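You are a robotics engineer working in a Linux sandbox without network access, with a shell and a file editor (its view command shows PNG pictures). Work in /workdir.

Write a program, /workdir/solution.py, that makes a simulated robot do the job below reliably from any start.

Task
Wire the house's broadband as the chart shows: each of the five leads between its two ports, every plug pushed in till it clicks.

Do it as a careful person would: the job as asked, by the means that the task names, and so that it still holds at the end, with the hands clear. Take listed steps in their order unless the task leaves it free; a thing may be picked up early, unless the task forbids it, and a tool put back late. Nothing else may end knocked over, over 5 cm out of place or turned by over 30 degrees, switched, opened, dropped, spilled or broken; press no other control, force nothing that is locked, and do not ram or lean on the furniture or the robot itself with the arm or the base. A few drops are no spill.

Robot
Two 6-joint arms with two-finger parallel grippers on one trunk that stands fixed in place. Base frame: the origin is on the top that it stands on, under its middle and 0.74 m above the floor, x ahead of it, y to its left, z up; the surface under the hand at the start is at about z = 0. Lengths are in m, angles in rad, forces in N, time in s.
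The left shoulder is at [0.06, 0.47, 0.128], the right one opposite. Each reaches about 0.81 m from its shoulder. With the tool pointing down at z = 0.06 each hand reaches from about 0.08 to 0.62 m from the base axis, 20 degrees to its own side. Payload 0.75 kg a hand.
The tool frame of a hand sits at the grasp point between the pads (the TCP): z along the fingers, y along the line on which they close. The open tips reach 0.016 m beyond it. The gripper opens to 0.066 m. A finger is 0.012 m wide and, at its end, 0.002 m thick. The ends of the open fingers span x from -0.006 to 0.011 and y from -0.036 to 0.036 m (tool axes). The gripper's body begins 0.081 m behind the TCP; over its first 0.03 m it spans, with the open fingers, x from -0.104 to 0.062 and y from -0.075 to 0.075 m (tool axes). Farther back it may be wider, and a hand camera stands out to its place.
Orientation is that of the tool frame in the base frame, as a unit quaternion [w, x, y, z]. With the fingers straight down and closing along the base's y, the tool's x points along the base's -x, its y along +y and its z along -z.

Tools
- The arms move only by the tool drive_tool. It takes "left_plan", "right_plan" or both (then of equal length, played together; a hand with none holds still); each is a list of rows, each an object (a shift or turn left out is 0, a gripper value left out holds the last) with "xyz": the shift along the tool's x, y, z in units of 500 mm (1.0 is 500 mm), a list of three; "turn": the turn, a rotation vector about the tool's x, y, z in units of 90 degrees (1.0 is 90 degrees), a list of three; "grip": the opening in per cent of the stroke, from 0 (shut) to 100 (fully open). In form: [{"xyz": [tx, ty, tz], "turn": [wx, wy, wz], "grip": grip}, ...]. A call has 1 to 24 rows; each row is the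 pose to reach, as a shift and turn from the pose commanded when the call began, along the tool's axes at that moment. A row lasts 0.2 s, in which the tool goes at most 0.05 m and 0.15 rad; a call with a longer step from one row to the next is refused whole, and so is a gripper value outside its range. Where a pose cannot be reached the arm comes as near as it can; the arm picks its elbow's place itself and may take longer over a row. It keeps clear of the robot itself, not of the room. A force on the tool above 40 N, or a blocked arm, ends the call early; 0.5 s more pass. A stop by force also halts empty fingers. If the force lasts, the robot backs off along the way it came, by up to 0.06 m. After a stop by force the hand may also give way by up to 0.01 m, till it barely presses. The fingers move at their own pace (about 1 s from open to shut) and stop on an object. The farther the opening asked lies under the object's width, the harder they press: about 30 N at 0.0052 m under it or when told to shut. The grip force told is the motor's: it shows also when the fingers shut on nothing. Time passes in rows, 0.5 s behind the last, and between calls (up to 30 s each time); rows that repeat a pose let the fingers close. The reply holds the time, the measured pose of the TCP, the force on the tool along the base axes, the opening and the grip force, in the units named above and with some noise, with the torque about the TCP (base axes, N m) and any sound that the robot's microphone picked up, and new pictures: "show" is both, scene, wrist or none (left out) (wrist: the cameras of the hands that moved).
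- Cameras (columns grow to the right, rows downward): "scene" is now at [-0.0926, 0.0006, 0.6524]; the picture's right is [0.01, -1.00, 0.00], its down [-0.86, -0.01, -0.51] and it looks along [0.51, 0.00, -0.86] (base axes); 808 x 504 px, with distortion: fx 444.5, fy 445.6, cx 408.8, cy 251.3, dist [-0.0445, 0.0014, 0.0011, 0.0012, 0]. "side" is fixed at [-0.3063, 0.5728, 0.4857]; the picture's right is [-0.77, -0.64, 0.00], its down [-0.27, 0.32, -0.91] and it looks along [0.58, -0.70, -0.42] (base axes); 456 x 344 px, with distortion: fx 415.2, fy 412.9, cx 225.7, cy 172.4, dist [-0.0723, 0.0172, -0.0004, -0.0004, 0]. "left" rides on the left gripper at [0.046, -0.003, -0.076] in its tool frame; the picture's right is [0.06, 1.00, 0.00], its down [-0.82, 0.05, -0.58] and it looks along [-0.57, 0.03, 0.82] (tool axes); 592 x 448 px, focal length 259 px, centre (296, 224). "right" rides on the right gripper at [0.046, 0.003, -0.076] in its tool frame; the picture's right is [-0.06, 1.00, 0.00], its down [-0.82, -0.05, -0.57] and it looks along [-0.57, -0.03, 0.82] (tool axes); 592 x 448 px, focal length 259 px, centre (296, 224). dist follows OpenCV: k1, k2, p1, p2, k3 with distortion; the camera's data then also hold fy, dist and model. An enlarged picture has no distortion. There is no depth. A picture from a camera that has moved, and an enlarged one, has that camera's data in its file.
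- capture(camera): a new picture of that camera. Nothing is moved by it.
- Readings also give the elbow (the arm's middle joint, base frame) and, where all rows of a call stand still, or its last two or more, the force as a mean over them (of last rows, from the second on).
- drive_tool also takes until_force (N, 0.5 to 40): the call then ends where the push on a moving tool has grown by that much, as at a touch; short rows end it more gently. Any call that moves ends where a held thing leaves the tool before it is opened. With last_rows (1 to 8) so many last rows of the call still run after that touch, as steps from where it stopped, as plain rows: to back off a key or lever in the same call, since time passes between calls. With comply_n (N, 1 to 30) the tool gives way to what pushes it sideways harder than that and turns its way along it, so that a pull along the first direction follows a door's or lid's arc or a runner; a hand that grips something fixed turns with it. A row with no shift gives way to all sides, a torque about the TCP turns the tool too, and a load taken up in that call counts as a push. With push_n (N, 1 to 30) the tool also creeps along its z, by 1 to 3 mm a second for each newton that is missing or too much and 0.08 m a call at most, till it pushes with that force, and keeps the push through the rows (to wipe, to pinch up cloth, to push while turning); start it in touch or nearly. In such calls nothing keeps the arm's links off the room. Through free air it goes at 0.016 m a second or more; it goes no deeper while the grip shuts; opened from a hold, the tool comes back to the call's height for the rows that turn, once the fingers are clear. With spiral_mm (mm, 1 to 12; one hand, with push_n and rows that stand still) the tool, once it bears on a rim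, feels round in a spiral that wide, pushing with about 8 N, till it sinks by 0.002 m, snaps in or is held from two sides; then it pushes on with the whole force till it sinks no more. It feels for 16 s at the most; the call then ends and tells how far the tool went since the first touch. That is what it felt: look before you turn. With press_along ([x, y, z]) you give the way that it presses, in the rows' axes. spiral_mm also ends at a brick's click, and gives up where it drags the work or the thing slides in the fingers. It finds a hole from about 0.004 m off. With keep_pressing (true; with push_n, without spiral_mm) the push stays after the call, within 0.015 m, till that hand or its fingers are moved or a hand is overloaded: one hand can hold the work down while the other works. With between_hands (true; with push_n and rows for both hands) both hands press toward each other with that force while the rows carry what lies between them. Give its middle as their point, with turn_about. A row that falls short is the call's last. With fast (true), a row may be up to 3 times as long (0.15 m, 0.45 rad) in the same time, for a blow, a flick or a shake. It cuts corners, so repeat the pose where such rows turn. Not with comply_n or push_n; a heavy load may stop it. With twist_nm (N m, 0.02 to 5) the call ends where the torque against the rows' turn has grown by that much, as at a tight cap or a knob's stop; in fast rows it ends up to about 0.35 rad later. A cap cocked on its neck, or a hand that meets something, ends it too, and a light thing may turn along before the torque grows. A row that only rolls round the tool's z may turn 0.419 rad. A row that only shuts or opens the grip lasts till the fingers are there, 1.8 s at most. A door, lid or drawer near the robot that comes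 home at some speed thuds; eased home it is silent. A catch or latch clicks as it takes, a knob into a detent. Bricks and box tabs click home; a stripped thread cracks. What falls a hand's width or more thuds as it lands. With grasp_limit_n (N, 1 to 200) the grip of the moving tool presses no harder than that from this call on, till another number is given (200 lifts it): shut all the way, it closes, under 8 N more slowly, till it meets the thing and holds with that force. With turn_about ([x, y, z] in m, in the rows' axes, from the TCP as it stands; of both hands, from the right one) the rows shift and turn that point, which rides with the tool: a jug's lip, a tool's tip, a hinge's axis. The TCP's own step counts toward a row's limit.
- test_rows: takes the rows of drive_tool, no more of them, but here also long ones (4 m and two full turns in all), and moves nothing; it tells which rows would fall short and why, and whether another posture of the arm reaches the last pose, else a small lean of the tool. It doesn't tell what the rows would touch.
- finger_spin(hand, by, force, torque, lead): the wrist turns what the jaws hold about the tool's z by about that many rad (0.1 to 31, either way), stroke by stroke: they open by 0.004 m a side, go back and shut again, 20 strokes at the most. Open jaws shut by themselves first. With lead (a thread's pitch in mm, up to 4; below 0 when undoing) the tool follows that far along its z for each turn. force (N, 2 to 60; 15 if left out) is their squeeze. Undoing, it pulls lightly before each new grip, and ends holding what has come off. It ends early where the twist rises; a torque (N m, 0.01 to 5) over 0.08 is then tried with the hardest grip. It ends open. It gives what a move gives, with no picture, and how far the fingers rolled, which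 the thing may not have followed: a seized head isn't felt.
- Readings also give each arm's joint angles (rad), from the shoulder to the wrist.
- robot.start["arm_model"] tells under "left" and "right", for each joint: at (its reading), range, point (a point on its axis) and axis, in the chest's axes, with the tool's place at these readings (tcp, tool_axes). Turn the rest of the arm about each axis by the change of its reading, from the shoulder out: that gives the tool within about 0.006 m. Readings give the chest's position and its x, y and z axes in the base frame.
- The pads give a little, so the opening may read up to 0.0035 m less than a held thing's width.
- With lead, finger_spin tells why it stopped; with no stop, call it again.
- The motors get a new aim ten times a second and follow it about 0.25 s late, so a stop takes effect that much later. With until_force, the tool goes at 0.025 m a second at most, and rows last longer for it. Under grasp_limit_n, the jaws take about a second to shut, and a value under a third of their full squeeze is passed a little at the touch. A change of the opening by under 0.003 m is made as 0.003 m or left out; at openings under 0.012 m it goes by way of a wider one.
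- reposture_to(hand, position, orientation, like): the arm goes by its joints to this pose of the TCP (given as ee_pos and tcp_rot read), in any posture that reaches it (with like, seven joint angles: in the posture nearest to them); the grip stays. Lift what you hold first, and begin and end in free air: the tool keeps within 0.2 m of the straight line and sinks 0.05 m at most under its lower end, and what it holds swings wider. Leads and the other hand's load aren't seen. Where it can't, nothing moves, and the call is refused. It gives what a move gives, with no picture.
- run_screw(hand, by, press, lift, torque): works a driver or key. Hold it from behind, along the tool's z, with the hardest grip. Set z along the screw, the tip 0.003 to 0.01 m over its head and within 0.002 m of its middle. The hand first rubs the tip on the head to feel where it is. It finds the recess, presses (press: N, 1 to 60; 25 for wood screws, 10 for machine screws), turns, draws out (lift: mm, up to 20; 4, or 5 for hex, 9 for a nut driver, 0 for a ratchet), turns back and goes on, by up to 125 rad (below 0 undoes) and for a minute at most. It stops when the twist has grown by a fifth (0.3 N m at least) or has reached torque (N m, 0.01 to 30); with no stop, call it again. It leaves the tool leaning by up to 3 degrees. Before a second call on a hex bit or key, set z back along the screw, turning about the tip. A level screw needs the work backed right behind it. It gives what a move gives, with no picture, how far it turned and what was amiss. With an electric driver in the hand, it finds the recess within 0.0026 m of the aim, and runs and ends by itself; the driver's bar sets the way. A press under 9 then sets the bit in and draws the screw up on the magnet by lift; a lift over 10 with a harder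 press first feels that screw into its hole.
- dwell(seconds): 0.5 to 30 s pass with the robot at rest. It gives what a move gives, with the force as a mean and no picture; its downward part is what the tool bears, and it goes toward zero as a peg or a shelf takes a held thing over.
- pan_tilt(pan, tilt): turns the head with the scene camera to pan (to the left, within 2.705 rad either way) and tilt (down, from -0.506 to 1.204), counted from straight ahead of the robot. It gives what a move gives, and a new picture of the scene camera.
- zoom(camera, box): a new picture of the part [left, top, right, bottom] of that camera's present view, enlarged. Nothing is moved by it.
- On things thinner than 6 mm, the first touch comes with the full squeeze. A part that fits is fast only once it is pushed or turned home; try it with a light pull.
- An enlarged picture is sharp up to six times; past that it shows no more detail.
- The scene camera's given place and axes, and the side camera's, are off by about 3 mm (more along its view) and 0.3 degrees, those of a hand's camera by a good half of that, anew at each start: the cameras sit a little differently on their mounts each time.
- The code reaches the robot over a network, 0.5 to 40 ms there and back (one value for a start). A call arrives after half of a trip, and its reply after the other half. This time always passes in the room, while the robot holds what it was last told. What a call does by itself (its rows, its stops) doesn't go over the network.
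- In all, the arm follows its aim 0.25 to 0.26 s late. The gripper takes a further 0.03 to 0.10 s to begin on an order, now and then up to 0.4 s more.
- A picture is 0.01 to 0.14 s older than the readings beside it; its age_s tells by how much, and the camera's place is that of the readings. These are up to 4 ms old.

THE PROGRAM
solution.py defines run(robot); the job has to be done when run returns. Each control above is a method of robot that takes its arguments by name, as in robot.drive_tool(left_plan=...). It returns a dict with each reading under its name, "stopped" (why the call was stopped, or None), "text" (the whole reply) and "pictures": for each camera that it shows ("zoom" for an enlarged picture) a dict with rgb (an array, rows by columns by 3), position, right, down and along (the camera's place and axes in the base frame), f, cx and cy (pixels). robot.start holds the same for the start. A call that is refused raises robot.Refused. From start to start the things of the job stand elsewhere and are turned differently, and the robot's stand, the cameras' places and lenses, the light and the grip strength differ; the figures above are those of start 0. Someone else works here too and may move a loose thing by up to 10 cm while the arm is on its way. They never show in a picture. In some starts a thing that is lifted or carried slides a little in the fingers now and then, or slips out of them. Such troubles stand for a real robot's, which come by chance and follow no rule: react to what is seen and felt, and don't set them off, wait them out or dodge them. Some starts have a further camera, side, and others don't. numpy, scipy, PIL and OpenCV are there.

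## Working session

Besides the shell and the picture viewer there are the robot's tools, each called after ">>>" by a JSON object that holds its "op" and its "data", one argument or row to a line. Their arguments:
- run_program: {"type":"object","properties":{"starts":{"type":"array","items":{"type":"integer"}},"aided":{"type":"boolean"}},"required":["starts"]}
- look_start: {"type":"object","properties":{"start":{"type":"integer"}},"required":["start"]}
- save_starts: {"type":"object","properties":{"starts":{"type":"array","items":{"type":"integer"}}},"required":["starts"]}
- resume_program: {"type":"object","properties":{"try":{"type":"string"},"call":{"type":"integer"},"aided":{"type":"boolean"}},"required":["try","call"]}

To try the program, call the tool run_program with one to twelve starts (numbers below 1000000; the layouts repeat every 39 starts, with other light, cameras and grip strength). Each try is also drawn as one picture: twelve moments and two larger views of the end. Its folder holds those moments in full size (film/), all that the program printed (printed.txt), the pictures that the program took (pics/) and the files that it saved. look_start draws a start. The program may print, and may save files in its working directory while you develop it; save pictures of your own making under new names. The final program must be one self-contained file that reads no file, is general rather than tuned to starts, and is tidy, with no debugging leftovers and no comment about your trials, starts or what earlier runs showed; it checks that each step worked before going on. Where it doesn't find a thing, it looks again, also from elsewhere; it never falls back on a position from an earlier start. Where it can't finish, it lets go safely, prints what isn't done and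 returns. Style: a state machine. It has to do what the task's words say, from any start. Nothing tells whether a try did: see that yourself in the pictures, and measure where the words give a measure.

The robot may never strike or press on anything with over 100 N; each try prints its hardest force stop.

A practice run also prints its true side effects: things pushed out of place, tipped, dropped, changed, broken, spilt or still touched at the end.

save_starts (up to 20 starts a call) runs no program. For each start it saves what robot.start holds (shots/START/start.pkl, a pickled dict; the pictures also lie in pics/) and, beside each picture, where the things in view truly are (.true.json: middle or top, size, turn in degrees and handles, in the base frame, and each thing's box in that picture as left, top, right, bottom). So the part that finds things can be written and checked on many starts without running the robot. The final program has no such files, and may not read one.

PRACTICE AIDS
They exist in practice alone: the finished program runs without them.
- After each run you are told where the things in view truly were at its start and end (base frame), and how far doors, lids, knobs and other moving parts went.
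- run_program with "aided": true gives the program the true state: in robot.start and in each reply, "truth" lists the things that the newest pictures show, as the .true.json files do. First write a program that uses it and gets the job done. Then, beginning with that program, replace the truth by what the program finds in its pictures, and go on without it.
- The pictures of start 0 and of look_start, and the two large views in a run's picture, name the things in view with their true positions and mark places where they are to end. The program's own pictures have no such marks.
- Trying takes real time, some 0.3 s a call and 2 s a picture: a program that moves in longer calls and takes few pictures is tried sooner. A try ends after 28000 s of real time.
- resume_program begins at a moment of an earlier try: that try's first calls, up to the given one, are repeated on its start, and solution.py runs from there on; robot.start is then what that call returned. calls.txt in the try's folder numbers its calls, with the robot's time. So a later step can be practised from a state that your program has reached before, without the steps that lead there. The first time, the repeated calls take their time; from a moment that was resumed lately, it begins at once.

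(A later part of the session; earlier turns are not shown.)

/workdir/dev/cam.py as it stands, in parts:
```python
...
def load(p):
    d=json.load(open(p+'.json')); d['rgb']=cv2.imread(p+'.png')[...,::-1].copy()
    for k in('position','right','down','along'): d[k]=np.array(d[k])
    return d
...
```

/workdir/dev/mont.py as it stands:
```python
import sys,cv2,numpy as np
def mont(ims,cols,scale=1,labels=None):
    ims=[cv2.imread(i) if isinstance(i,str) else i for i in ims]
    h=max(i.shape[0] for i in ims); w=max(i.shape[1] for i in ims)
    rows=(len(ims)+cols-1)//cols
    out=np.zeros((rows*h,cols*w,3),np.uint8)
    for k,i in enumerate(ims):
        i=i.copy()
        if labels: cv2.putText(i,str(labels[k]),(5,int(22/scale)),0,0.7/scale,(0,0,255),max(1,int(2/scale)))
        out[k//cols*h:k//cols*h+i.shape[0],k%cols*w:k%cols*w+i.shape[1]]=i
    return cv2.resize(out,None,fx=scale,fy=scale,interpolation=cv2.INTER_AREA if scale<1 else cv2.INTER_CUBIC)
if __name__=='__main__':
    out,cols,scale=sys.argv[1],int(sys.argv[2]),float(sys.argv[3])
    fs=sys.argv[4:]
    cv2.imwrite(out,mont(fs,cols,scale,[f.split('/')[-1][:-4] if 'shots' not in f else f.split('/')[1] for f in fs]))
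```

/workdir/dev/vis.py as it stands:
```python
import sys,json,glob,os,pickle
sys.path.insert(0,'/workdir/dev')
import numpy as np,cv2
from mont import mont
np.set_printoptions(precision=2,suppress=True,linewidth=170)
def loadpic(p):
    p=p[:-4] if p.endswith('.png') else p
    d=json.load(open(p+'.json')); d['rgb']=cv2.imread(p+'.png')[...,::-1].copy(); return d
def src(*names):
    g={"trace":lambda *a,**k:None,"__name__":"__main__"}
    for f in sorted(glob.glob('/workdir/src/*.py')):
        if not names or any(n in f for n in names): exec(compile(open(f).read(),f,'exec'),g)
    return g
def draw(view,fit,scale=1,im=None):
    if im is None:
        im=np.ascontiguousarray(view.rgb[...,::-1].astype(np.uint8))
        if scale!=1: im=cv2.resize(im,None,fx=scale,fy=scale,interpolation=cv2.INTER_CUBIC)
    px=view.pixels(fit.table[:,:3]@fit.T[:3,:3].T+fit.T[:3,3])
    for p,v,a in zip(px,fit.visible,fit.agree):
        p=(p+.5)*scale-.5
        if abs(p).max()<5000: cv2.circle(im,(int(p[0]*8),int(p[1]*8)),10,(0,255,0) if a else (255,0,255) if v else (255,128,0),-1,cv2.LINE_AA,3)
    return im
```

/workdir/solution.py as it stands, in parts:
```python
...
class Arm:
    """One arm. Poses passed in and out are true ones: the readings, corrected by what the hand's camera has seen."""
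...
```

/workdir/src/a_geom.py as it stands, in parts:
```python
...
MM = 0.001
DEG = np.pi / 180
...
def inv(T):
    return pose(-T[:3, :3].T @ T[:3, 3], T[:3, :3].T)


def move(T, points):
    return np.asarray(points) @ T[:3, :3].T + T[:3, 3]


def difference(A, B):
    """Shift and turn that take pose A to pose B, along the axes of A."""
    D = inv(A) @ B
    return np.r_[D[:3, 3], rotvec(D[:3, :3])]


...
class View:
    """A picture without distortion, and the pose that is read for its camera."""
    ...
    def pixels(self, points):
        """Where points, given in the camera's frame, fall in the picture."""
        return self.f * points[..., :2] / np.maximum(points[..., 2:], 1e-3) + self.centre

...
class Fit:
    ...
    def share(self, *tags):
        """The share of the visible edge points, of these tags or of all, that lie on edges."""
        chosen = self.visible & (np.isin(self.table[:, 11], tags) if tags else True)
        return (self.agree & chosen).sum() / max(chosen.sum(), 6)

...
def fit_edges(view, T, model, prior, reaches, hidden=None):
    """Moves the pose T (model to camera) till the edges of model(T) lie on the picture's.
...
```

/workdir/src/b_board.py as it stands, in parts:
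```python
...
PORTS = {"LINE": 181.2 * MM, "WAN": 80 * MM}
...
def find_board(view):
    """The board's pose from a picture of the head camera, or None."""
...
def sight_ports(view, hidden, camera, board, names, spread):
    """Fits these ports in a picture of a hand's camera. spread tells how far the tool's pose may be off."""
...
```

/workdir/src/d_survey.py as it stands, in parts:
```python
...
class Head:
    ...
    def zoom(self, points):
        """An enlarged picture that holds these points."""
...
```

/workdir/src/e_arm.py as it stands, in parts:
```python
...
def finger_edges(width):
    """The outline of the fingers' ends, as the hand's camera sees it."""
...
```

```bash
cd /workdir && cat src/e_arm.py
```

```text
# ------------------------------------------------------------------- the arms

JOINTS = [0, 1, 3, 4, 5, 6]                                   # the six that move, of the seven that are read
STIFFNESS = np.array([43, 330, 330, 55, 140, 9])              # N m / rad
FRICTION = np.array([[-2.5, -12, -10, -4, -5, -4],            # how far a joint's aim leads it as it turns back,
                     [2.5, 8, 7, 4, 5, 4]]) * 1e-3            # and as it turns on (rad)
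WAIST_LEAD = 0.15                                             # beyond this lead the arm would count as blocked
OPEN = 0.066
FINGER_TIP = np.array([[8.5, 0, 16], [-1.5, 0, 16]]) * MM     # the corners of a finger's end, tool frame


class Trouble(Exception):
    """A step did not work."""


def tool_turn(lean):
    """The tool's axes with the fingers down and leaning forward by this angle."""
    return rot((0, -lean, 0)) @ np.diag([-1.0, 1.0, -1.0])


def above(T, height):
    return pose((0, 0, height)) @ T


def finger_edges(width):
    """The outline of the fingers' ends, as the hand's camera sees it."""
    edges, y = Edges(), width / 2 / MM + 0.15
    for s in (-1, 1):
        scale = np.array([1, s, 1]) * MM
        edges.line(scale * [7.5, y, 16], scale * [-0.5, y, 16], (0, -s, 0), 10, 1)
        edges.line(scale * [-1.8, y, 14], scale * [-5.25, y, -6], (-1, 0, 0), 12, 1)
        edges.line(scale * [8.7, y + 3.6, 14], scale * [10.1, y + 14.8, 0], (1, 0, 0), 12, 1)
    return edges.table()


class Chain:
    """The kinematics of an arm."""

    def __init__(self, model, chest):
        self.at = np.array(model["at"])[JOINTS]
        self.limits = np.array(model["range"])[JOINTS]
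        self.points = move(chest, np.array(model["point"])[JOINTS])
        self.axes = unit(np.array(model["axis"])[JOINTS]) @ chest[:3, :3].T
        self.tool = chest @ pose(model["tcp"], rotvec(np.array(model["tool_axes"]).T))
        self.wrist = move(inv(self.tool), self.points[4])
        self.span = norm(np.diff(self.points[[1, 2, 4]], axis=0)).sum()

    def forward(self, q):
        """The tool's pose and its Jacobian, in the base's axes."""
        T, axes, points = np.eye(4), [], []
        for turn, axis, point in zip(rot(self.axes * (q - self.at)[:, None]), self.axes, self.points):
            axes.append(T[:3, :3] @ axis)
            points.append(move(T, point))
            T = T @ pose(point - turn @ point, turn)
        T = T @ self.tool
        return T, np.c_[np.cross(axes, T[:3, 3] - np.array(points)), axes].T

    def inverse(self, T, q):
        """The joint angles for a pose, found from q on, or None."""
        for _ in range(40):
            now, J = self.forward(q)
            error = np.r_[T[:3, 3] - now[:3, 3], rotvec(T[:3, :3] @ now[:3, :3].T)]
            if norm(error) < 1e-5:
                return q
            step = np.linalg.solve(J.T @ J + 1e-4 * np.eye(6), J.T @ error)
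            q = (q + step * min(1, 0.4 / norm(step))).clip(*self.limits.T)
        return None

    def ease(self, T):
        """From 0 to 1: how far a pose lies from a stretched arm, a straight wrist, the joints' ends and the mast."""
        wrist = move(T, self.wrist)
        stretch = (self.span - norm(wrist - self.points[1]) - 0.006) / 0.03
        mast = (norm(wrist[:2] - [-0.06, 0]) - 0.15) / 0.04
        if min(stretch, mast) <= 0:
            return 0.0
        q = self.inverse(T, self.at)
        if q is None:
            return 0.0
        ends = (np.abs(q[:, None] - self.limits).min() - 0.08) / 0.2
        return float(np.clip(min(stretch, mast, ends, (q[4] - 0.08) / 0.3), 0, 1))


class Arm:
    """One arm. Poses passed in and out are true ones: the readings, corrected by what the hand's camera has seen."""

    def __init__(self, robot, side):
        self.robot, self.side = robot, side
        self.sign = 1 if side == "left" else -1
        start = robot.start
        self.chain = Chain(start["arm_model"][side], pose(start["chest position"], np.array(start["chest axes"]).T))
        self.offset, self.twist = np.zeros(3), np.eye(3)
        self.note(start)
        self.aim, self.friction = self.read, FRICTION.copy()
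        self.wide = View(start["pictures"][side])
        self.mount = self.camera = inv(self.read) @ self.wide.T
        self.white = None

    def note(self, reply):
        side = self.side
        w, x, y, z = reply[side + "_tcp_rot"]
        self.reply = reply
        self.read = pose(reply[side + "_ee_pos"], Rotation.from_quat([x, y, z, w]).as_matrix())
        self.force = np.array(reply[side + "_wrist_force"], float)
        self.width = reply[side + "_gripper_width"]
        self.q = np.array(reply[side + "_joint angles"])[JOINTS]
        q = self.chain.inverse(self.read, self.q)
        if q is not None and norm(q - self.q) < 0.004:
            self.q = (q + self.q) / 2

    def true(self, T):
        return pose(T[:3, 3] + self.offset, T[:3, :3] @ self.twist)

    def as_read(self, T):
        return pose(T[:3, 3] - self.offset, T[:3, :3] @ self.twist.T)

    @property
    def tool(self):
        return self.true(self.read)

    def correct(self, view, truly):
        """Takes note that the camera truly was at this pose when it took the picture."""
        read, tool = self.as_read(view.T @ inv(self.camera)), truly @ inv(self.camera)
        self.offset, self.twist = tool[:3, 3] - read[:3, 3], read[:3, :3].T @ tool[:3, :3]

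    def ease(self, *poses):
        return min(self.chain.ease(self.as_read(T)) for T in poses)

    def drive(self, aims, opening=None, **options):
        """Sends the motors through these aims (as read), a row each. Tells why it was stopped, if it was."""
        for first in range(0, len(aims), 24):
            part = aims[first:first + 24]
            rows = []
            for aim in part:
                step = difference(self.aim, aim)
                rows.append({"xyz": (step[:3] / 0.5).tolist(), "turn": (step[3:] / (np.pi / 2)).tolist()})
                if opening is not None:
                    rows[-1]["grip"] = float(np.clip(100 * opening / OPEN, 0, 100))
            self.note(self.robot.drive_tool(**{self.side + "_plan": rows}, **options))
            stopped = self.reply["stopped"]
            if stopped:
                way = [stepped(a, t * difference(a, b)) for a, b in zip([self.aim] + part, part)
                       for t in np.linspace(0, 1, 21)]
                self.aim = self.read if "now the measured one" in stopped else min(
                    way, key=lambda T: norm(difference(T, self.read) * [1, 1, 1, 0.1, 0.1, 0.1]))
                trace("stopped", stopped)
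                return stopped
            self.aim = part[-1]
        return None

    def line(self, start, end, pace):
        step = difference(start, end)
        rows = int(max(1, np.ceil(norm(step[:3]) / pace), np.ceil(norm(step[3:]) / min(0.13, 6 * pace))))
        return [stepped(start, step * k / rows) for k in range(1, rows + 1)]

    def go(self, *targets, pace=0.035, opening=None, **options):
        """Moves in straight lines through the targets."""
        aims = [self.aim]
        for target in targets:
            aims += self.line(aims[-1], self.as_read(target), pace)
        self.friction = FRICTION.copy()
        return self.drive(aims[1:] + aims[-1:], opening, **options)

    def grip(self, opening):
        self.drive([self.aim], opening)

    def jacobian(self, held):
        """How a frame held in the tool moves, along its own axes, with each joint."""
        J, here = self.chain.forward(self.q)[1], self.tool @ held
        lever = here[:3, 3] - self.tool[:3, 3]
        return np.r_[here[:3, :3].T @ (J[:3] + np.cross(J[3:].T, lever).T), here[:3, :3].T @ J[3:]]

    def lead(self):
        """How far the joints' aims lie beyond the joints."""
        aim = self.chain.inverse(self.chain.forward(self.q)[0] @ inv(self.read) @ self.aim, self.q)
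        return np.zeros(6) if aim is None else aim - self.q

    def drive_lead(self, lead, pace=0.008, **options):
        """Puts the joints' aims this far beyond where the joints are."""
        aim = self.read @ inv(self.chain.forward(self.q)[0]) @ self.chain.forward(self.q + lead)[0]
        return self.drive(self.line(self.aim, aim, pace) + [aim], **options)

    def nudge(self, held, target, allowance, **options):
        """One move against the joints' friction that brings a frame held in the tool toward the target.
        allowance is the error that matters along and about each of that frame's axes."""
        allowance = np.array(allowance, float)
        J, wanted = self.jacobian(held) / allowance[:, None], difference(self.tool @ held, target) / allowance
        q, lead, choices = self.q, self.lead(), []
        for moving in itertools.product((False, True), repeat=6):
            used, turn = J[:, list(moving)], np.zeros(6)
            turn[list(moving)] = np.linalg.solve(used.T @ used + 600 * np.eye(sum(moving)), used.T @ wanted)
            slack = np.where(turn > 0, (self.friction[1] - lead).clip(min=0), (self.friction[0] - lead).clip(max=0)) * moving
            doubt = (1e-3 + 0.25 * np.abs(slack)) * moving
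            choices.append((norm(J @ turn - wanted) ** 2 + norm(norm(J.T) * doubt) ** 2, turn, slack))
        _, turn, slack = min(choices, key=lambda choice: choice[0])
        stopped = self.drive_lead(lead + turn + slack, **options)
        trace("nudge", turn, slack, lead, self.q - q, self.lead(), difference(target, self.tool @ held))
        if not stopped:
            lead = self.lead()
            for j in np.flatnonzero((self.q - q) * np.sign(turn) > 1.2e-3):
                way = int(turn[j] > 0)
                self.friction[:, j] += (lead[j] - self.friction[way, j]) * np.where(np.arange(2) == way, 1, 0.5)
        return stopped

    def settle(self, held, target, allowance, tries):
        """Nudges till the held frame is within the allowance of the target; tells whether it got there."""
        for left in range(tries, -1, -1):
            if (np.abs(difference(self.tool @ held, target)) <= allowance).all():
                return True
            if left == 0 or self.nudge(held, target, allowance):
                return False

    def press(self, held, force):
        """Leads the joints so that a held frame pushes along its x with this force, and hardly sideways."""
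        J = self.jacobian(held)
        way = np.linalg.solve(J.T @ J + 1e-4 * np.eye(6), J[0])
        friction = np.where(way > 0, FRICTION[1], FRICTION[0])
        wrench = np.array([force, 0, 0, 0, 0, 0], float)
        excess = J[0, 0] * force - np.clip(J[0, 0] * force, *(np.array([-1, 1]) * WAIST_LEAD * STIFFNESS[0]))
        wrench[1] = -excess / J[1, 0] if excess else 0
        wrench *= min(1, 33 / norm(wrench))
        return self.drive_lead(J.T @ wrench / STIFFNESS + friction)

    def relax(self):
        """Takes the push off."""
        return self.drive_lead(FRICTION.mean(0), 0.015)

    def park(self):
        """Goes up and aside, out of the head camera's view of the table."""
        place = pose((0.24, self.sign * 0.45, 0.22), tool_turn(0))
        self.go(above(self.tool, max(0.13 - self.tool[2, 3], 0)), place)
        self.grip(OPEN)

    def look(self, at, zoom):
        """A picture of the hand's camera, enlarged about a point, with the mask of what the fingers hide."""
        size = np.array([self.wide.width, self.wide.height])
        half = size / (2 * zoom)
        middle = self.wide.pixels(move(inv(self.tool @ self.camera), at)).clip(half, size - half)
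        box = np.r_[middle - half, middle + half].round().astype(int).tolist()
        view = View(self.robot.zoom(camera=self.side, box=box)["pictures"]["zoom"])
        view.T = self.true(view.T @ inv(self.mount)) @ self.camera
        hidden = np.zeros((view.height, view.width), np.uint8)
        inner = max(self.width, 0.014) / 2 / MM - 0.3
        finger = np.array([[9, inner, 16.3], [-1.8, inner, 16.3], [-16.5, inner, -70], [-16.5, inner + 200, -70],
                           [15, inner + 47, -40]]) * MM
        for s in (-1, 1):
            corners = view.pixels(move(inv(self.camera), finger * [1, s, 1]))
            cv2.fillPoly(hidden, [corners.round().astype(np.int32)], 1)
        return view, hidden.astype(np.float32)

    def find_fingers(self):
        """Finds how the camera sits on the hand, from where it sees the open fingers; tells whether it could."""
        view, _ = self.look(move(self.tool, FINGER_TIP[1]), 1.8)
        table, given = finger_edges(self.width), inv(self.mount)
        fit = fit_edges(view, given, lambda _: table, (given, np.full(6, 0.003)), np.array([7, 5, 3, 2, 1.5, 1]) * MM)
        trace("fingers", self.side, fit.share(), difference(given, fit.T), view=view, fits=[fit])
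        if fit.share() > 0.75:
            self.camera = inv(fit.T)
        return fit.share() > 0.75
```

```bash
cd /workdir && cat dev/x0.py dev/t2.py dev/t3.py dev/ts.py; ls runs/012_start1 runs/012_start1/pics runs/011_start0 | head -80
```

```text
import pickle
np.set_printoptions(precision=2,suppress=True,linewidth=170)
LOG=open('log.txt','w')
def log(*a): print(*a,file=LOG,flush=True)
def fmt(e): return np.r_[e[:3]*1000,e[3:]/DEG]
NS=[0]
def snap(view,*fits,tag=''):
    im=np.ascontiguousarray(view.rgb[...,::-1].astype(np.uint8))
    for fit in fits:
        px=view.pixels(move(fit.T,fit.table[:,:3]))
        for p,v,a in zip(px,fit.visible,fit.agree):
            if abs(p).max()<5000: cv2.circle(im,(int(p[0]*8),int(p[1]*8)),8,(0,255,0) if a else (255,0,255) if v else (255,128,0),-1,cv2.LINE_AA,3)
    NS[0]+=1; cv2.imwrite('s%03d_%s.jpg'%(NS[0],tag),im); return NS[0]
def head_zoom(robot,ref,pts):
    px=View(ref).pixels(move(inv(View(ref).T),pts))
    lo,hi=px.min(0),px.max(0); size=np.array([808,504.]); half=size/2*min(1,max(((hi-lo)/size).max(),1/6))
    mid=((lo+hi)/2).clip(half,size-half)
    return robot.zoom(camera='scene',box=np.r_[mid-half,mid+half].round().astype(int).tolist())
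def setup(robot):
    L,R=Arm(robot,'left'),Arm(robot,'right')
    for A in(L,R): A.go(pose((0.24,A.sign*0.45,0.22),tool_turn(0)))
    ref=robot.pan_tilt(pan=0,tilt=0.9)['pictures']['scene']
    r=head_zoom(robot,ref,grid([.33,.53],[-.42,.38],[PORT_HEIGHT]));v=View(r['pictures']['zoom'])
    B=find_board(v); log('board',B[:3,3]*1000,yaw_of(B)/DEG)
    return L,R,B
def truth(robot):
    t=robot.capture(camera='scene')['truth']
    return t['things'] if isinstance(t,dict) else t
def calib(A,B):
    y=0.02 if A.sign>0 else -0.2287
    T=B@pose((-.06,y,.02),tool_turn(25*DEG))
    A.go(pose((0,0,.07))@T,T)
    v,h=A.look(move(B,[0,y,0]),1.5)
    fit=sight_ports(v,h,A.camera,B,PORTS,np.array([6*MM]*3+[2*DEG,2*DEG,3*DEG]))
    A.correct(B@inv(fit.T)@inv(A.camera)); log('calib',A.side,A.offset*1000,rotvec(A.twist)/DEG)
    A.go(pose((-.03,0,.02))@T)
def pick(A,P,col,lean=30*DEG):
    G=pose((-.015,0,.013),tool_turn(lean))
    T=P@pose((.005,0,.022))@G
    A.go(pose((0,0,.03))@A.tool,pose((0,0,.03))@T,T,opening=.04)
    v,h=A.look(move(P,[-.012,0,0]),2.5)
    A.white=np.median(v.rgb[h<.5],0);T0=inv(v.T)@P
    tones=Tones(v,A.white,T0[2,3],h)
    sh=grid(np.arange(-20,20.1,1.3),np.arange(-20,20.1,1.3),[-6,0,6])*MM@inv(v.T)[:3,:3].T
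    c=best_poses(tones,[T0@pose(turn=(0,0,a*DEG)) for a in range(-12,13,6)],sh,col,3)
    fit=fit_plug(tones,c[0][1],[.005]*3+[3*DEG,3*DEG,6*DEG],True)
    P2=v.T@fit.T; log('plug',col,round(c[0][0],2),fmt(difference(P,P2)),snap(v,fit,tag='hover'))
    P=flat_pose(*P2[:3,3],yaw_of(P2))
    A.go(P@pose((0,0,.012))@G,opening=.026)
    A.settle(np.eye(4),P@pose((0,0,.012))@G,[1*MM,1*MM,2*MM]+[.03]*3,2)
    r=A.go(P@G,pace=.008,until_force=6)
    log(' down',r,fmt(difference(P@G,A.tool)),A.force)
    A.settle(inv(G),P,[1*MM,1*MM,1*MM]+[.03]*3,2)
    log(' down',fmt(difference(P,A.tool@inv(G))),A.force)
    A.grip(0);held=inv(A.tool)@P
    log(' grip',A.width,A.reply[A.side+'_grip_force'])
    A.go(pose((0,0,.06))@A.tool,pace=.02)
    return held
def inhand(A,held,col,v=None,h=None):
    if v is None: v,h=A.look(move(A.tool@held,[0,0,0]),3)
    T0=inv(A.camera)@held
    tones=Tones(v,A.white,T0[2,3],None)
    sh=grid(np.arange(-2,2.1,1),np.arange(-2,2.1,1),np.arange(-2,2.1,1))*MM@T0[:3,:3].T
    c=best_poses(tones,[T0@pose(turn=(0,a*DEG,0)) for a in range(-3,4,3)],sh,col,3)
    fit=fit_plug(tones,c[0][1],[.002]*3+[1*DEG,5*DEG,1*DEG],True)
    new=A.camera@fit.T
    log(' held',round(c[0][0],2),fmt(difference(held,new)),'share',round(fit.share(),2),snap(v,fit,tag='held'))
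    return new
def plug_mask(v,T):
    m=np.zeros((v.height,v.width),np.uint8)
    for box in(NOSE,BOOT):
        c=grid(*(box+[[-.5*MM],[.5*MM]]).T)
        cv2.fillConvexPoly(m,cv2.convexHull(v.pixels(move(T,c)).round().astype(np.int32)),1)
    return m.astype(np.float32)
def sight(A,B,name,held,spread):
    v,h=A.look(move(A.tool@held,[.012,0,0]),3.5)
    h=np.maximum(h,plug_mask(v,inv(A.camera)@held))
    fit=sight_ports(v,h,A.camera,B,[name],np.array(spread))
    true=B@inv(fit.T)@inv(A.camera);d=difference(A.tool,true);A.correct(true)
    log(' sight',fmt(d),'n',fit.agree.sum(),'tip',fmt(difference(port_pose(B,name),A.tool@held@pose((.013,0,0)))),snap(v,fit,tag='port'))
    return v,h
def extra(A):
    t=A.reply['text'];return [l for l in t.split('\n') if not re.match(r'(left_|right_|time_s|chest|head)',l)]
REC=[]
_drive=Arm.drive
def _rec(self,aims,opening=None,**o):
    r=_drive(self,aims,opening,**o)
    REC.append(dict(side=self.side,aim=self.aim,read=self.read,q=self.q,F=self.force,M=np.array(self.reply[self.side+'_wrist_torque']),opt=o,stop=r,t=self.reply['time_s'],text=self.reply['text']))
    return r
Arm.drive=_rec
def extra(A):
    t=A.reply['text'];return [l for l in t.split('\n') if not re.match(r'(left_|right_|time_s|chest|head p|left joints|right joints|stops so|stopped in)',l)]

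KJ=np.array([43,330,330,55,140,9.])
def press_aim(A,held,f,bias=np.zeros(6)):
    q=A.joints();at,J=A.chain.forward(q);here=A.read@held
    J=np.r_[J[:3]+np.cross(J[3:].T,here[:3,3]-A.read[:3,3]).T,J[3:]]
    ax=np.r_[here[:3,0],0,0,0];dq=np.linalg.solve(J,ax)
    lead=J.T@(ax*f)/KJ+np.where(dq>0,LEAD_ON,LEAD_BACK)+bias
    return A.read@inv(at)@A.chain.forward(q+lead)[0],lead
def run(robot):
    L,R,B=setup(robot)
    th=truth(robot)
    for A,col,name in((R,'yellow','ROOM 3'),(L,'grey','LINE'),(L,'grey','WAN'),(L,'green','LAN 1'),(R,'red','ROOM 4')):
        if name in('LINE','ROOM 3'): calib(A,B)
        th=truth(robot)
        ps=[t for t in th if t['name']==col+' plug' and t['centre'][2]<.02]
        t=max(ps,key=lambda t:A.sign*t['centre'][1])
        P=flat_pose(*t['centre'],(t['yaw']+90)*DEG)@pose((.0105,0,0))
        held=pick(A,P,col);held=inhand(A,held,col)
        port=port_pose(B,name);tip=pose((.013,0,0))
        at=lambda d:port@pose((-d,0,0))
        A.go(at(.05)@inv(held@tip),at(.02)@inv(held@tip),pace=.025)
        v,h=sight(A,B,name,held,[3*MM]*3+[1*DEG]*3);held=inhand(A,held,col,v,h)
        A.settle(held@tip,at(.012),[2*MM,.7*MM,.7*MM]+[.025]*3,3)
        sight(A,B,name,held,[1*MM]*3+[.5*DEG]*3)
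        A.settle(held@tip,at(.003),[1.5*MM,.5*MM,.5*MM]+[.025]*3,4)
        sight(A,B,name,held,[.7*MM]*3+[.3*DEG]*3)
        ax=held[:3,0]
        def st(w): log('   ',w,fmt(difference(port,A.tool@held@tip)),A.force,A.width,A.reply['time_s'],A.reply[A.side+'_wrist_torque'],A.reply['stopped'],extra(A))
        A.nudge(held@tip,at(-.002),np.array([1.5*MM,.4*MM,.4*MM]+[.025]*3));st('enter')
        for f in(3,3,3,6,6):
            aim,lead=press_aim(A,held@tip,f);A.drive(A.line(A.aim,aim,.008));st(f)
        if difference(port,A.tool@held@tip)[0]<.004:
            A.drive(A.line(A.aim,A.read,.01))
            A.drive([A.aim]*2,push_n=9,press_along=ax.tolist(),spiral_mm=3);st('spiral');A.aim=A.read
        if difference(port,A.tool@held@tip)[0]>.004:
          if name=='WAN':
            for k in range(3):
              A.drive([A.aim]*15,push_n=10+10*k,press_along=ax.tolist(),comply_n=2);st('comply')
              if 'snap' in A.reply['text']: break
            A.aim=A.read
          else:
           for f in(9,12,15,18,21,24,27,30):
            aim,lead=press_aim(A,held@tip,f);A.drive(A.line(A.aim,aim,.008));st(f)
            if A.reply['stopped']: A.aim=A.read
            if 'snap' in A.reply['text'] or A.reply['stopped']: break
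        v,h=sight(A,B,name,held,[.7*MM]*3+[.3*DEG]*3)
        A.drive(A.line(A.aim,A.read,.01));st('relax')
        A.grip(.03);st('open')
        v,h=A.look(move(port,[-.01,0,0]),3);snap(v,tag='open')
        A.go(pose((-.015,0,.05))@A.tool,pace=.015)
        A.go(pose((0,0,.04))@A.tool,pose((0.24,A.sign*0.45,0.22),tool_turn(0)),opening=OPEN)
        log([(t['centre'],t['yaw']) for t in truth(robot) if t['name']==col+' plug'])
    pickle.dump((REC,{A.side:A.chain.__dict__ for A in(L,R)}),open('rec.pkl','wb'))
def run(robot):
    L,R=Arm(robot,'left'),Arm(robot,'right')
    for A in(L,R): A.go(pose((0.24,A.sign*0.45,0.22),tool_turn(0)))
    H=Head(robot);H.turn(0,.9)
    B=find_board(H.zoom(grid([.33,.53],[-.42,.38],[PORT_HEIGHT])))
    H.zoom(move(B,grid([CHART_BEHIND],[-.36,.24],[-.03,.32])))
    for ys in([-.52,.03],[-.03,.52]): H.zoom(grid([.06,B[0,3]],ys,[0]))
    for A,y in((L,.01),(R,-.2287)):
        A.look(move(A.tool,[0,0,.016]),1.8)
        T=B@pose((-.12,y,.045),tool_turn(25*DEG))
        A.go(T,T)
        A.look(move(B,[0,y,0]),1.8)
        A.go(pose((0.24,A.sign*0.45,0.22),tool_turn(0)))
from vis import *
import time
G=src();G['trace']=print;globals().update(G)
for run in sorted(glob.glob('/workdir/runs/012_*')):
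    n=int(run.split('start')[1]);Z=[View(loadpic(p)) for p in sorted(glob.glob(run+'/pics/*zoom.png'))]
    B=find_board(Z[0]);print('==',n,None if B is None else B[:3,3]*1000)
    if B is None: continue
    print(read_chart(Z[1],B))
    t0=time.time();S=Survey(Z[2:4],B);t0=time.time()-t0
    tr={}
    for f in glob.glob(f'/workdir/shots/{n}/**/*.true.json',recursive=True):
        d=json.load(open(f));d=d['things'] if isinstance(d,dict) else d
        for t in d:
            if 'plug' in t['name']: tr[tuple(t['centre'])]=t
    out=[]
    for c,ps in S.plugs.items():
        for p in ps:
            m=move(p.T,[-.0105,0,0]);cand=[t for t in tr.values() if t['name'].startswith(c)]
            t=min(cand,key=lambda t:norm(m-t['centre'])) if cand else None
            out.append('%s %.2f (%d,%d,%d)'%(c[:3],p.score,*((m-t['centre'])[:2]*1000),wrap(yaw_of(p.T)-(t['yaw']+90)*DEG)/DEG) if t else c+'?')
    print(round(t0,1),' | '.join(out))
runs/011_start0:
calls.txt
film
film.png
log.txt
pics
printed.txt
rec.pkl
s001_hover.jpg
s002_held.jpg
s003_port.jpg
s004_held.jpg
s005_port.jpg
s006_port.jpg
s007_port.jpg
s008_open.jpg
s009_hover.jpg
s010_held.jpg
s011_port.jpg
s012_held.jpg
s013_port.jpg
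s014_port.jpg
s015_port.jpg
s016_open.jpg
s017_hover.jpg
s018_held.jpg
s019_port.jpg
s020_held.jpg
s021_port.jpg
s022_port.jpg
s023_port.jpg
s024_open.jpg
s025_hover.jpg
s026_held.jpg
s027_port.jpg
s028_held.jpg
s029_port.jpg
s030_port.jpg
s031_port.jpg
s032_open.jpg
s033_hover.jpg
s034_held.jpg
s035_port.jpg
s036_held.jpg
s037_port.jpg
s038_port.jpg
s039_port.jpg
s040_open.jpg
solution.py

runs/012_start1:
calls.txt
film
film.png
pics
printed.txt
solution.py

runs/012_start1/pics:
000_left.json
000_left.png
000_right.json
000_right.png
000_scene.json
000_scene.png
000_side.json
000_side.png
003_scene.json
003_scene.png
004_zoom.json
004_zoom.png
005_zoom.json
005_zoom.png
006_zoom.json
006_zoom.png
007_zoom.json
007_zoom.png
008_zoom.json
008_zoom.png
010_zoom.json
```

View /workdir/start0/pics/000_scene.png

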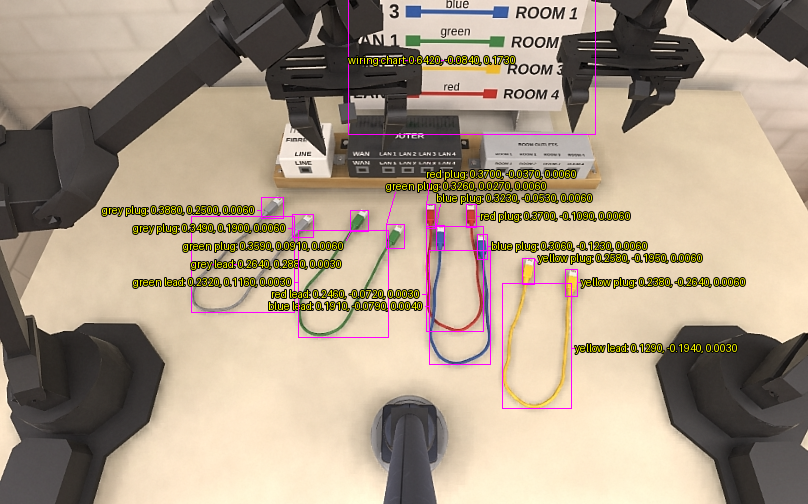

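```bash
cd /workdir && cat runs/011_start0/log.txt | cut -c1-230 | head -90; ls shots/1 shots/1/pics; python3 - <<'E'
import sys;sys.path.insert(0,'dev')
from vis import *
ims=[cv2.imread(f'/workdir/shots/{n}/pics/'+[f for f in os.listdir(f'/workdir/shots/{n}/pics') if f.endswith('scene.png')][0])[120:470,130:690] for n in range(1,13)]
cv2.imwrite('/workdir/dev/v/m.png',mont(ims,3,0.9,list(range(1,13))))
E
```

```text
board [427.66   6.87  54.96] 0.3703063807318392
calib right [-5.25  1.11  0.27] [-0.02  0.65 -0.19]
plug yellow 0.95 [-6.78  2.28  0.42  0.3   0.59  1.06] 1
 down None [-1.76  2.08 -2.27 -0.22 -0.22  0.38] [0.1 1.5 3.1]
 down [ 0.92 -0.08  0.13  0.64 -0.3   0.2 ] [-0.5  1.1  1. ]
 grip 0.0129 29.8
 held 0.81 [ 0.19 -0.23  0.03 -0.02  0.37  0.18] share 0.99 2
 sight [-0.68 -0.56  0.36  0.03 -0.11  0.02] n 44 tip [-22.95  -2.97   0.87  -0.39   0.02  -0.02] 3
 held 0.76 [-0.77  0.03  0.79  0.05 -4.87 -0.06] share 0.69 4
 sight [ 0.4   0.26 -0.07  0.02 -0.03 -0.05] n 32 tip [-11.64   0.61  -0.8    0.13  -1.93   0.34] 5
 sight [-0.03  0.36 -0.23  0.06 -0.14 -0.14] n 16 tip [-2.17  0.72  0.73  2.18 -2.76  0.71] 6
    enter [-0.11  0.51  0.49  2.75 -2.66  1.31] [-3.5 -1.7  7.1] 0.0129 26.7 [-0.26, -0.09, -0.09] None []
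    3 [ 0.87  0.1   1.34  2.94 -2.54  1.01] [-4.4 -1.4  0.8] 0.0129 27.5 [0.15, -0.02, 0.05] None []
    3 [ 1.3   0.07  1.79  2.69 -2.66  1.07] [-6.1 -1.4 -1.1] 0.0129 28.2 [0.11, -0.07, 0.14] None []
    3 [ 1.3   0.07  1.79  2.69 -2.66  1.07] [-6.4 -1.6 -0.5] 0.0129 29.0 [0.11, -0.04, 0.13] None []
    6 [ 1.27  0.07  1.74  2.69 -2.54  1.07] [-8.7  1.2 -2.3] 0.0129 29.7 [0.17, 0.07, 0.1] None []
    6 [ 1.27  0.07  1.74  2.69 -2.54  1.07] [-8.5 -0.3 -3.4] 0.0129 30.4 [0.16, 0.05, 0.1] None []
    spiral [ 3.17 -0.52  1.8   3.18 -1.43  5.54] [-16.9   2.4   8.5] 0.0129 48.7 [-0.42, 0.17, 0.13] None ['the right tool went since the first touch: [0.0024, -0.0024, 0.0007]']
 sight [-0.1   0.28 -0.14  0.01 -0.07 -0.05] n 5 tip [ 3.18 -0.23  2.02  3.16 -1.51  5.58] 7
    relax [ 3.18 -0.23  2.02  3.16 -1.51  5.58] [-16.3   3.2   5.8] 0.0129 49.5 [-0.49, 0.16, 0.07] None []
    open [ 11.97 -10.86   3.27   3.87  -1.83   3.51] [-5.3  3.7 -0.2] 0.0309 50.5 [-0.08, 0.13, 0.03] None []
[([0.31, -0.151, 0.006], -34.0), ([0.416, -0.258, 0.05], -57.0)]
calib left [-8.98  2.3   2.61] [-0.15 -0.16 -4.22]
plug grey 0.97 [-8.15 -2.98  2.6   0.06  0.36  0.39] 9
 down None [-4.94 -1.42 -2.93  0.58 -0.52 -0.42] [ 0.4 -0.8  2.3]
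 down [-0.11 -0.6   0.12 -0.21 -0.01  0.02] [ 1.6 -0.2  2.5]
 grip 0.0129 30.2
 held 0.97 [-0.05  0.94 -1.17  0.07  3.81  0.47] share 0.89 10
 sight [ 0.93  0.22 -0.08 -0.08  0.17  0.05] n 39 tip [-24.66   3.58  -0.59   0.17   0.4    0.01] 11
 held 0.95 [-0.23 -0.06  1.51  0.04 -4.03 -0.16] share 0.91 12
 sight [-0.23 -0.06  0.05 -0.07 -0.03  0.03] n 31 tip [-12.22  -0.41  -1.     0.28  -0.55   0.34] 13
 sight [ 0.23  0.23  0.03 -0.11 -0.03  0.14] n 22 tip [-3.45 -0.44 -0.14  0.79 -0.36 -0.11] 14
    enter [ 0.99  0.25  0.2   1.28 -1.47  0.13] [-4.2  3.5  0.4] 0.0129 76.8 [0.01, 0.11, 0.04] None []
    3 [ 2.41 -0.08  0.25  0.88 -1.57  0.27] [-3.5  0.   0.9] 0.0129 77.5 [0.13, 0.01, 0.01] None []
    3 [ 2.71 -0.08  0.25  0.74 -1.56  0.35] [-5.5  1.7  0.7] 0.0129 78.2 [0.15, 0.01, 0.05] None []
    3 [ 3.98  0.06 -0.02  0.24 -1.41  0.46] [-4.5  0.7  0.3] 0.0129 79.0 [0.14, 0.03, 0.03] None []
    6 [ 6.43 -0.2   0.27 -0.39 -1.16  0.64] [-9.6  3.3 -0.4] 0.0129 79.9 [-0.14, 0.09, -0.02] None []
    6 [ 6.73 -0.09  0.26 -0.53 -1.16  0.72] [-11.7   2.1   1.5] 0.0129 80.7 [0.12, 0.08, 0.04] None []
    9 [ 7.79 -0.45  0.19 -0.97 -1.    0.61] [-16.4   2.6   7.5] 0.0129 81.6 [0.2, 0.09, 0.02] None []
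    12 [ 9.79 -0.32 -0.01 -1.47 -0.99  0.71] [-18.    2.4   4.3] 0.0129 82.5 [0.23, 0.18, 0.05] None []
    15 [11.46 -0.61  0.04 -1.69 -0.87  0.65] [-18.2  -0.4   1.6] 0.0129 83.5 [0.13, 0.38, 0.02] None ['heard: snap']
 sight [-0.18  0.01 -0.13 -0.06 -0.06  0.15] n 1 tip [11.57 -0.61  0.27 -1.56 -0.93  0.55] 15
    relax [12.07 -0.46  0.17 -1.53 -0.93  0.44] [0.2 1.2 0.3] 0.0129 85.1 [-0.01, -0.08, -0.09] None []
    open [11.61 -0.73 -0.15 -2.   -0.67  0.91] [ 1.3 -1.5  1.5] 0.03 86.0 [0.06, 0.07, 0.05] None []
[([0.424, 0.185, 0.054], -89.0), ([0.384, 0.163, 0.006], -87.0)]
plug grey 0.96 [-8.73  3.19  1.62  0.28  0.57 -0.23] 17
 down None [-5.57 -0.88 -3.91  0.31 -0.38 -0.7 ] [-0.7  1.   3.9]
 down [ 0.06  0.19 -0.41 -0.17  0.68  0.33] [-1.7  2.1  5.8]
 grip 0.0129 29.7
 held 0.88 [ 0.79  1.44 -1.6   0.05  3.89  0.48] share 0.71 18
 sight [-0.44 -0.11  0.16  0.02 -0.07  0.08] n 19 tip [-17.38   8.8   -0.85   0.38   0.39   1.35] 19
 held 0.85 [ 0.89  0.14  1.3   0.02 -3.98  0.15] share 0.74 20
 sight [ 0.08  0.07 -0.03 -0.05  0.05  0.05] n 28 tip [-11.52   0.72  -0.72   0.23  -2.69   0.82] 21
 sight [-0.06 -0.06  0.03 -0.06 -0.02  0.16] n 24 tip [-6.43 -1.08 -0.68  0.93 -3.92  1.1 ] 22
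    enter [-0.97  0.91 -0.03  3.21 -4.77  1.8 ] [-3.3  8.6 -0.6] 0.0129 108.7 [-0.11, 0.02, 0.02] None []
    3 [ 0.33  2.38  0.37  3.31 -4.74  2.3 ] [-4.2  1.5  1.3] 0.0129 110.0 [0.09, 0.01, 0.04] None []
    3 [ 0.31  2.89  0.01  3.18 -4.63  2.39] [-6.   3.  -0.4] 0.0129 110.8 [-0.13, -0.04, -0.12] None []
    3 [ 0.29  3.45 -0.25  3.16 -4.52  2.5 ] [-6.6  3.7 -0.2] 0.0129 111.5 [-0.07, -0.04, -0.12] None []
    6 [ 0.24  4.11 -0.77  3.08 -4.27  2.83] [-10.   -2.5   2. ] 0.0129 112.4 [0.14, 0.02, 0.06] None []
    6 [ 0.33  4.17 -0.77  2.91 -4.27  3.03] [-8.7 -0.2  0.5] 0.0129 113.2 [-0.01, 0.03, -0.07] None []
    spiral [ 9.24  0.2   1.04  2.67 -2.22  0.13] [ 1.9 -0.9 -3.5] 0.0129 130.8 [-0.03, 0.11, -0.01] stopped in row 2 (left hand): it sank and bears again, or is held from two sides; the commanded pose is now the measured one ['the
    comply [ 9.29  0.06  0.43  3.02 -1.03 -0.13] [-12.2   8.2   0.2] 0.0129 134.3 [-0.29, 0.07, 0.11] None []
    comply [14.8  -0.31  0.11  3.39 -0.23 -0.98] [-23.5  10.    3.4] 0.0129 137.9 [0.01, 0.06, 0.33] None ['heard: snap']
 sight [ 0.17 -0.25 -0.16 -0.08 -0.    0.19] n 0 tip [14.57 -0.58  0.15  3.55 -0.23 -1.11] 23
    relax [14.57 -0.58  0.15  3.55 -0.23 -1.11] [-23.6  10.    3.5] 0.0129 138.7 [0.03, 0.11, 0.3] None []
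    open [14.76 -5.7   0.64  2.88 -0.42 -2.22] [-18.2   2.9  -3.4] 0.0297 139.6 [-0.06, 0.03, 0.28] None []
[([0.424, 0.185, 0.055], -89.0), ([0.424, 0.084, 0.054], -90.0)]
plug green 0.53 [-5.91 -3.44 -3.51 -0.65 -2.44 -4.54] 25
 down stopped in row 5 (left hand): the force on the tool changed by as much as was asked; the commanded pose now lies on the row's line, as far along as the tool got [ -7.95   6.57 -11.73   0.1   -1.63   0.85] [ 1.1 -0.9  0.4]
 down [ 6.43  3.57 13.   -0.74 -1.77  0.69] [-3.5  8.8 23.1]
 grip 0.0036 4.6
 held 0.04 [-2.4   2.77 -2.59  0.    0.35 -0.17] share 0.15 26
 sight [-0.42 -0.38 -0.15 -0.08 -0.06  0.13] n 0 tip [-23.6   12.18   1.67   0.75  -0.64  -0.93] 27
 held 0.03 [ 0.12 -2.1  -1.8   0.   -3.33 -0.03] share 0.15 28
 sight [-0.01 -0.18 -0.01 -0.13 -0.    0.08] n 0 tip [-12.6   -0.51   0.13  -0.4   -0.01  -0.54] 29
 sight [-0.09 -0.14  0.19 -0.03 -0.03  0.12] n 1 tip [-4.64 -0.05  0.16 -0.64  0.33 -0.25] 30
    enter [ 2.3  -0.38 -1.21 -0.67  0.22 -0.14] [-4.   6.4  0.1] 0.0 172.3 [-0.07, -0.01, -0.02] None []
    3 [ 6.61 10.15 -9.08  0.61  0.03 -0.52] [ 3.  -8.3  0.5] 0.0 173.4 [0.08, 0.13, 0.08] None []
    3 [  6.63  14.41 -12.03   1.66  -0.26  -1.43] [ 0.8 -7.8  2.8] 0.0 174.3 [0.09, 0.08, 0.09] None []
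    3 [  6.81  19.78 -15.7    2.69  -0.52  -2.22] [ 0.4 -7.9  1.8] 0.0 175.1 [-0.04, 0.06, -0.01] None []
    6 [  7.48  22.54 -17.46   3.48  -1.19  -3.55] [-1.4 -9.3  3.3] 0.0 176.2 [0.01, 0.15, 0.05] None []
    6 [  7.5   23.06 -17.52   3.73  -1.82  -5.02] [-2.8 -9.1  3.3] 0.0 177.0 [0.0, 0.14, 0.06] None []
    9 [  7.95  24.   -17.85   4.11  -2.48  -6.58] [ -7.4 -10.4   2.4] 0.0 177.9 [0.0, 0.2, 0.07] None []
    12 [  8.35  23.88 -17.71   4.35  -3.1   -8.05] [-10.2 -11.6   3.6] 0.0 178.8 [-0.04, 0.26, 0.04] None []
    15 [  8.71  23.64 -17.51   4.79  -3.79  -9.85] [-12.5  -8.5   1.5] 0.0 179.8 [-0.08, 0.28, 0.07] None []
    18 [  8.97  23.45 -17.59   5.06  -4.59 -11.45] [-0.4  1.3  0. ] 0.0 181.1 [-0.1, 0.02, -0.02] stopped in row 2 (left hand): the arm was blocked (hand on something outside); the commanded pose is now the measured one []
 sight [-0.18  0.05 -0.02 -0.06  0.01  0.13] n 0 tip [  9.13  23.49 -17.46   5.18  -4.6  -11.52] 31
    relax [  9.03  23.49 -17.46   5.18  -4.6  -11.52] [-0.5  0.8  0.1] 0.0 181.9 [-0.09, 0.02, -0.01] None []
    open [  5.59  21.35 -18.19   5.22  -4.24 -12.1 ] [-1.7  0.7 -0.3] 0.0297 183.0 [0.02, -0.07, -0.03] None []
[([0.34, 0.092, 0.006], -125.0), ([0.326, 0.027, 0.006], -117.0)]
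shots/1:
pics
start.pkl

shots/1/pics:
000_left.json
000_left.png
000_left.true.json
000_right.json
000_right.png
000_right.true.json
000_scene.json
000_scene.png
000_scene.true.json
000_side.json
000_side.png
000_side.true.json
```

View /workdir/dev/v/m.png

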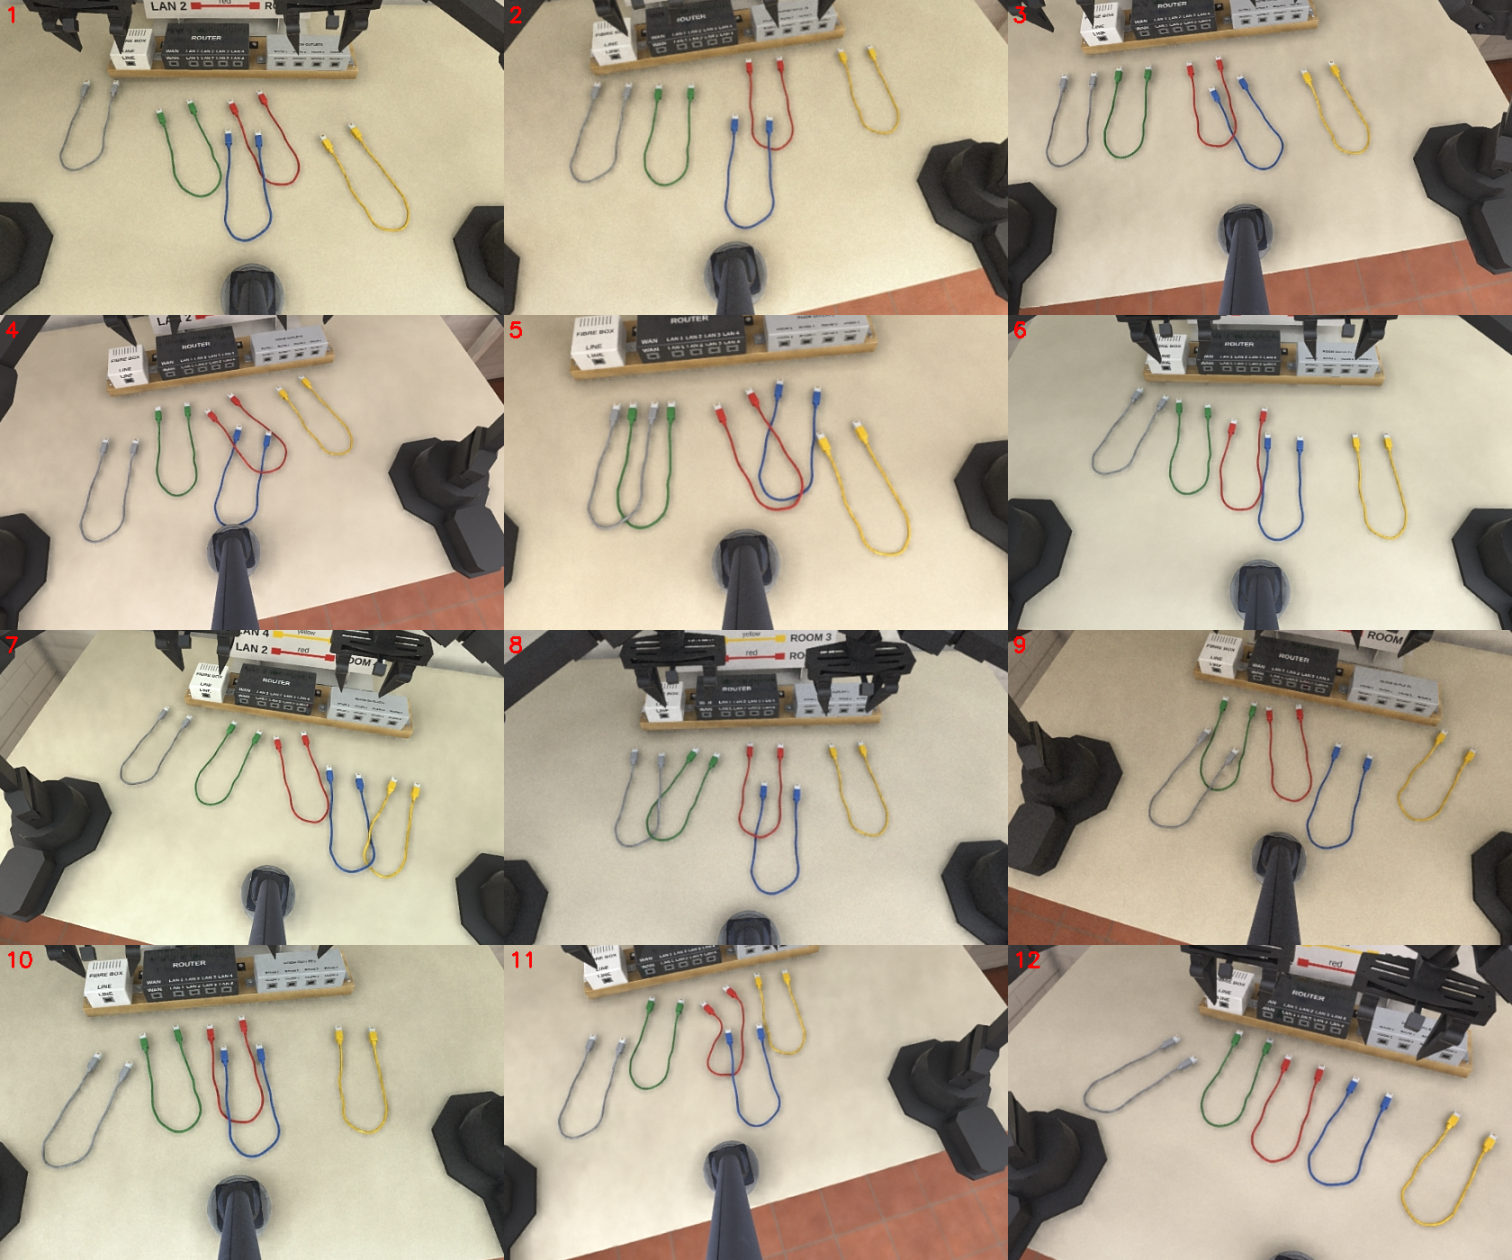

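```bash
cd /workdir && cat > dev/tf.py <<'E'
from vis import *
import time
G=src();globals().update(G)
ims=[]
for run in sorted(glob.glob('/workdir/runs/012_*')):
    n=int(run.split('start')[1]);Z=[View(loadpic(p)) for p in sorted(glob.glob(run+'/pics/*zoom.png'))]
    B=find_board(Z[0])
    st=pickle.load(open(f'/workdir/shots/{n}/start.pkl','rb'))
    class R: start=st
    for side,k in(('left',4),('right',6)):
        A=Arm(R,side)
        view=Z[k];table,given=finger_edges(.066),inv(A.mount)
        fit=fit_edges(view,given,lambda _:table,(given,np.full(6,.003)),np.array([7,5,3,2,1.5,1])*MM)
        cam=inv(fit.T)
        v=Z[k+1];v.T=v.T@inv(A.mount)@cam
        hidden=np.zeros((v.height,v.width),np.uint8);inner=33-.3
        finger=np.array([[9,inner,16.3],[-1.8,inner,16.3],[-16.5,inner,-70],[-16.5,inner+200,-70],[15,inner+47,-40]])*MM
        for s in(-1,1): cv2.fillPoly(hidden,[v.pixels(move(inv(cam),finger*[1,s,1])).round().astype(np.int32)],1)
        t0=time.time()
        f=sight_ports(v,hidden.astype(np.float32),cam,B,PORTS,np.array([8*MM]*3+[2*DEG,2*DEG,3*DEG]))
        t0=time.time()-t0
        d=difference(v.T@inv(cam),B@inv(f.T)@inv(cam))
        print(n,side,'fing %.2f'%fit.share(),'ports %.2f'%f.share(),f.agree.sum(),d[:3]*1000,d[3:]/DEG,'%.1fs'%t0)
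        ims.append(draw(v,f))
cv2.imwrite('/workdir/dev/v/m.png',mont(ims,4,.7))
E
cd dev && python3 tf.py
```

```text
1 left fing 1.00 ports 1.00 317 [-4.1  -6.66 -2.36] [ 0.75 -1.82  4.13] 1.0s
1 right fing 1.00 ports 1.00 288 [-5.29 -2.56  1.6 ] [ 0.87  0.93 -3.97] 0.7s
10 left fing 1.00 ports 0.92 278 [ -8.74 -11.65  -7.89] [-0.4  -3.01  4.08] 1.2s
10 right fing 1.00 ports 1.00 286 [ 9.26  1.8  -3.38] [-1.94  2.48  5.25] 0.7s
3 left fing 1.00 ports 1.00 322 [ 3.81 -1.89 -0.83] [ 0.94  0.17 -2.72] 1.5s
3 right fing 0.99 ports 1.00 283 [-2.98  1.72 -1.29] [ 0.34 -0.1   1.66] 0.7s
4 left fing 1.00 ports 0.98 281 [ 7.86 13.79  5.84] [-1.04  2.47 -1.48] 0.8s
4 right fing 1.00 ports 1.00 288 [-0.74  0.66 -3.99] [ 1.09 -0.2  -0.64] 0.5s
5 left fing 1.00 ports 1.00 288 [ 0.93  1.19 -3.33] [-0.58  0.92 -5.66] 1.0s
5 right fing 1.00 ports 1.00 288 [ 7.03 -3.84 -3.1 ] [-1.38  2.48  0.24] 0.7sTraceback (most recent call last):
  File "/workdir/dev/tf.py", line 12, in <module>
    view=Z[k];table,given=finger_edges(.066),inv(A.mount)
         ~^^^
IndexError: list index out of range
```

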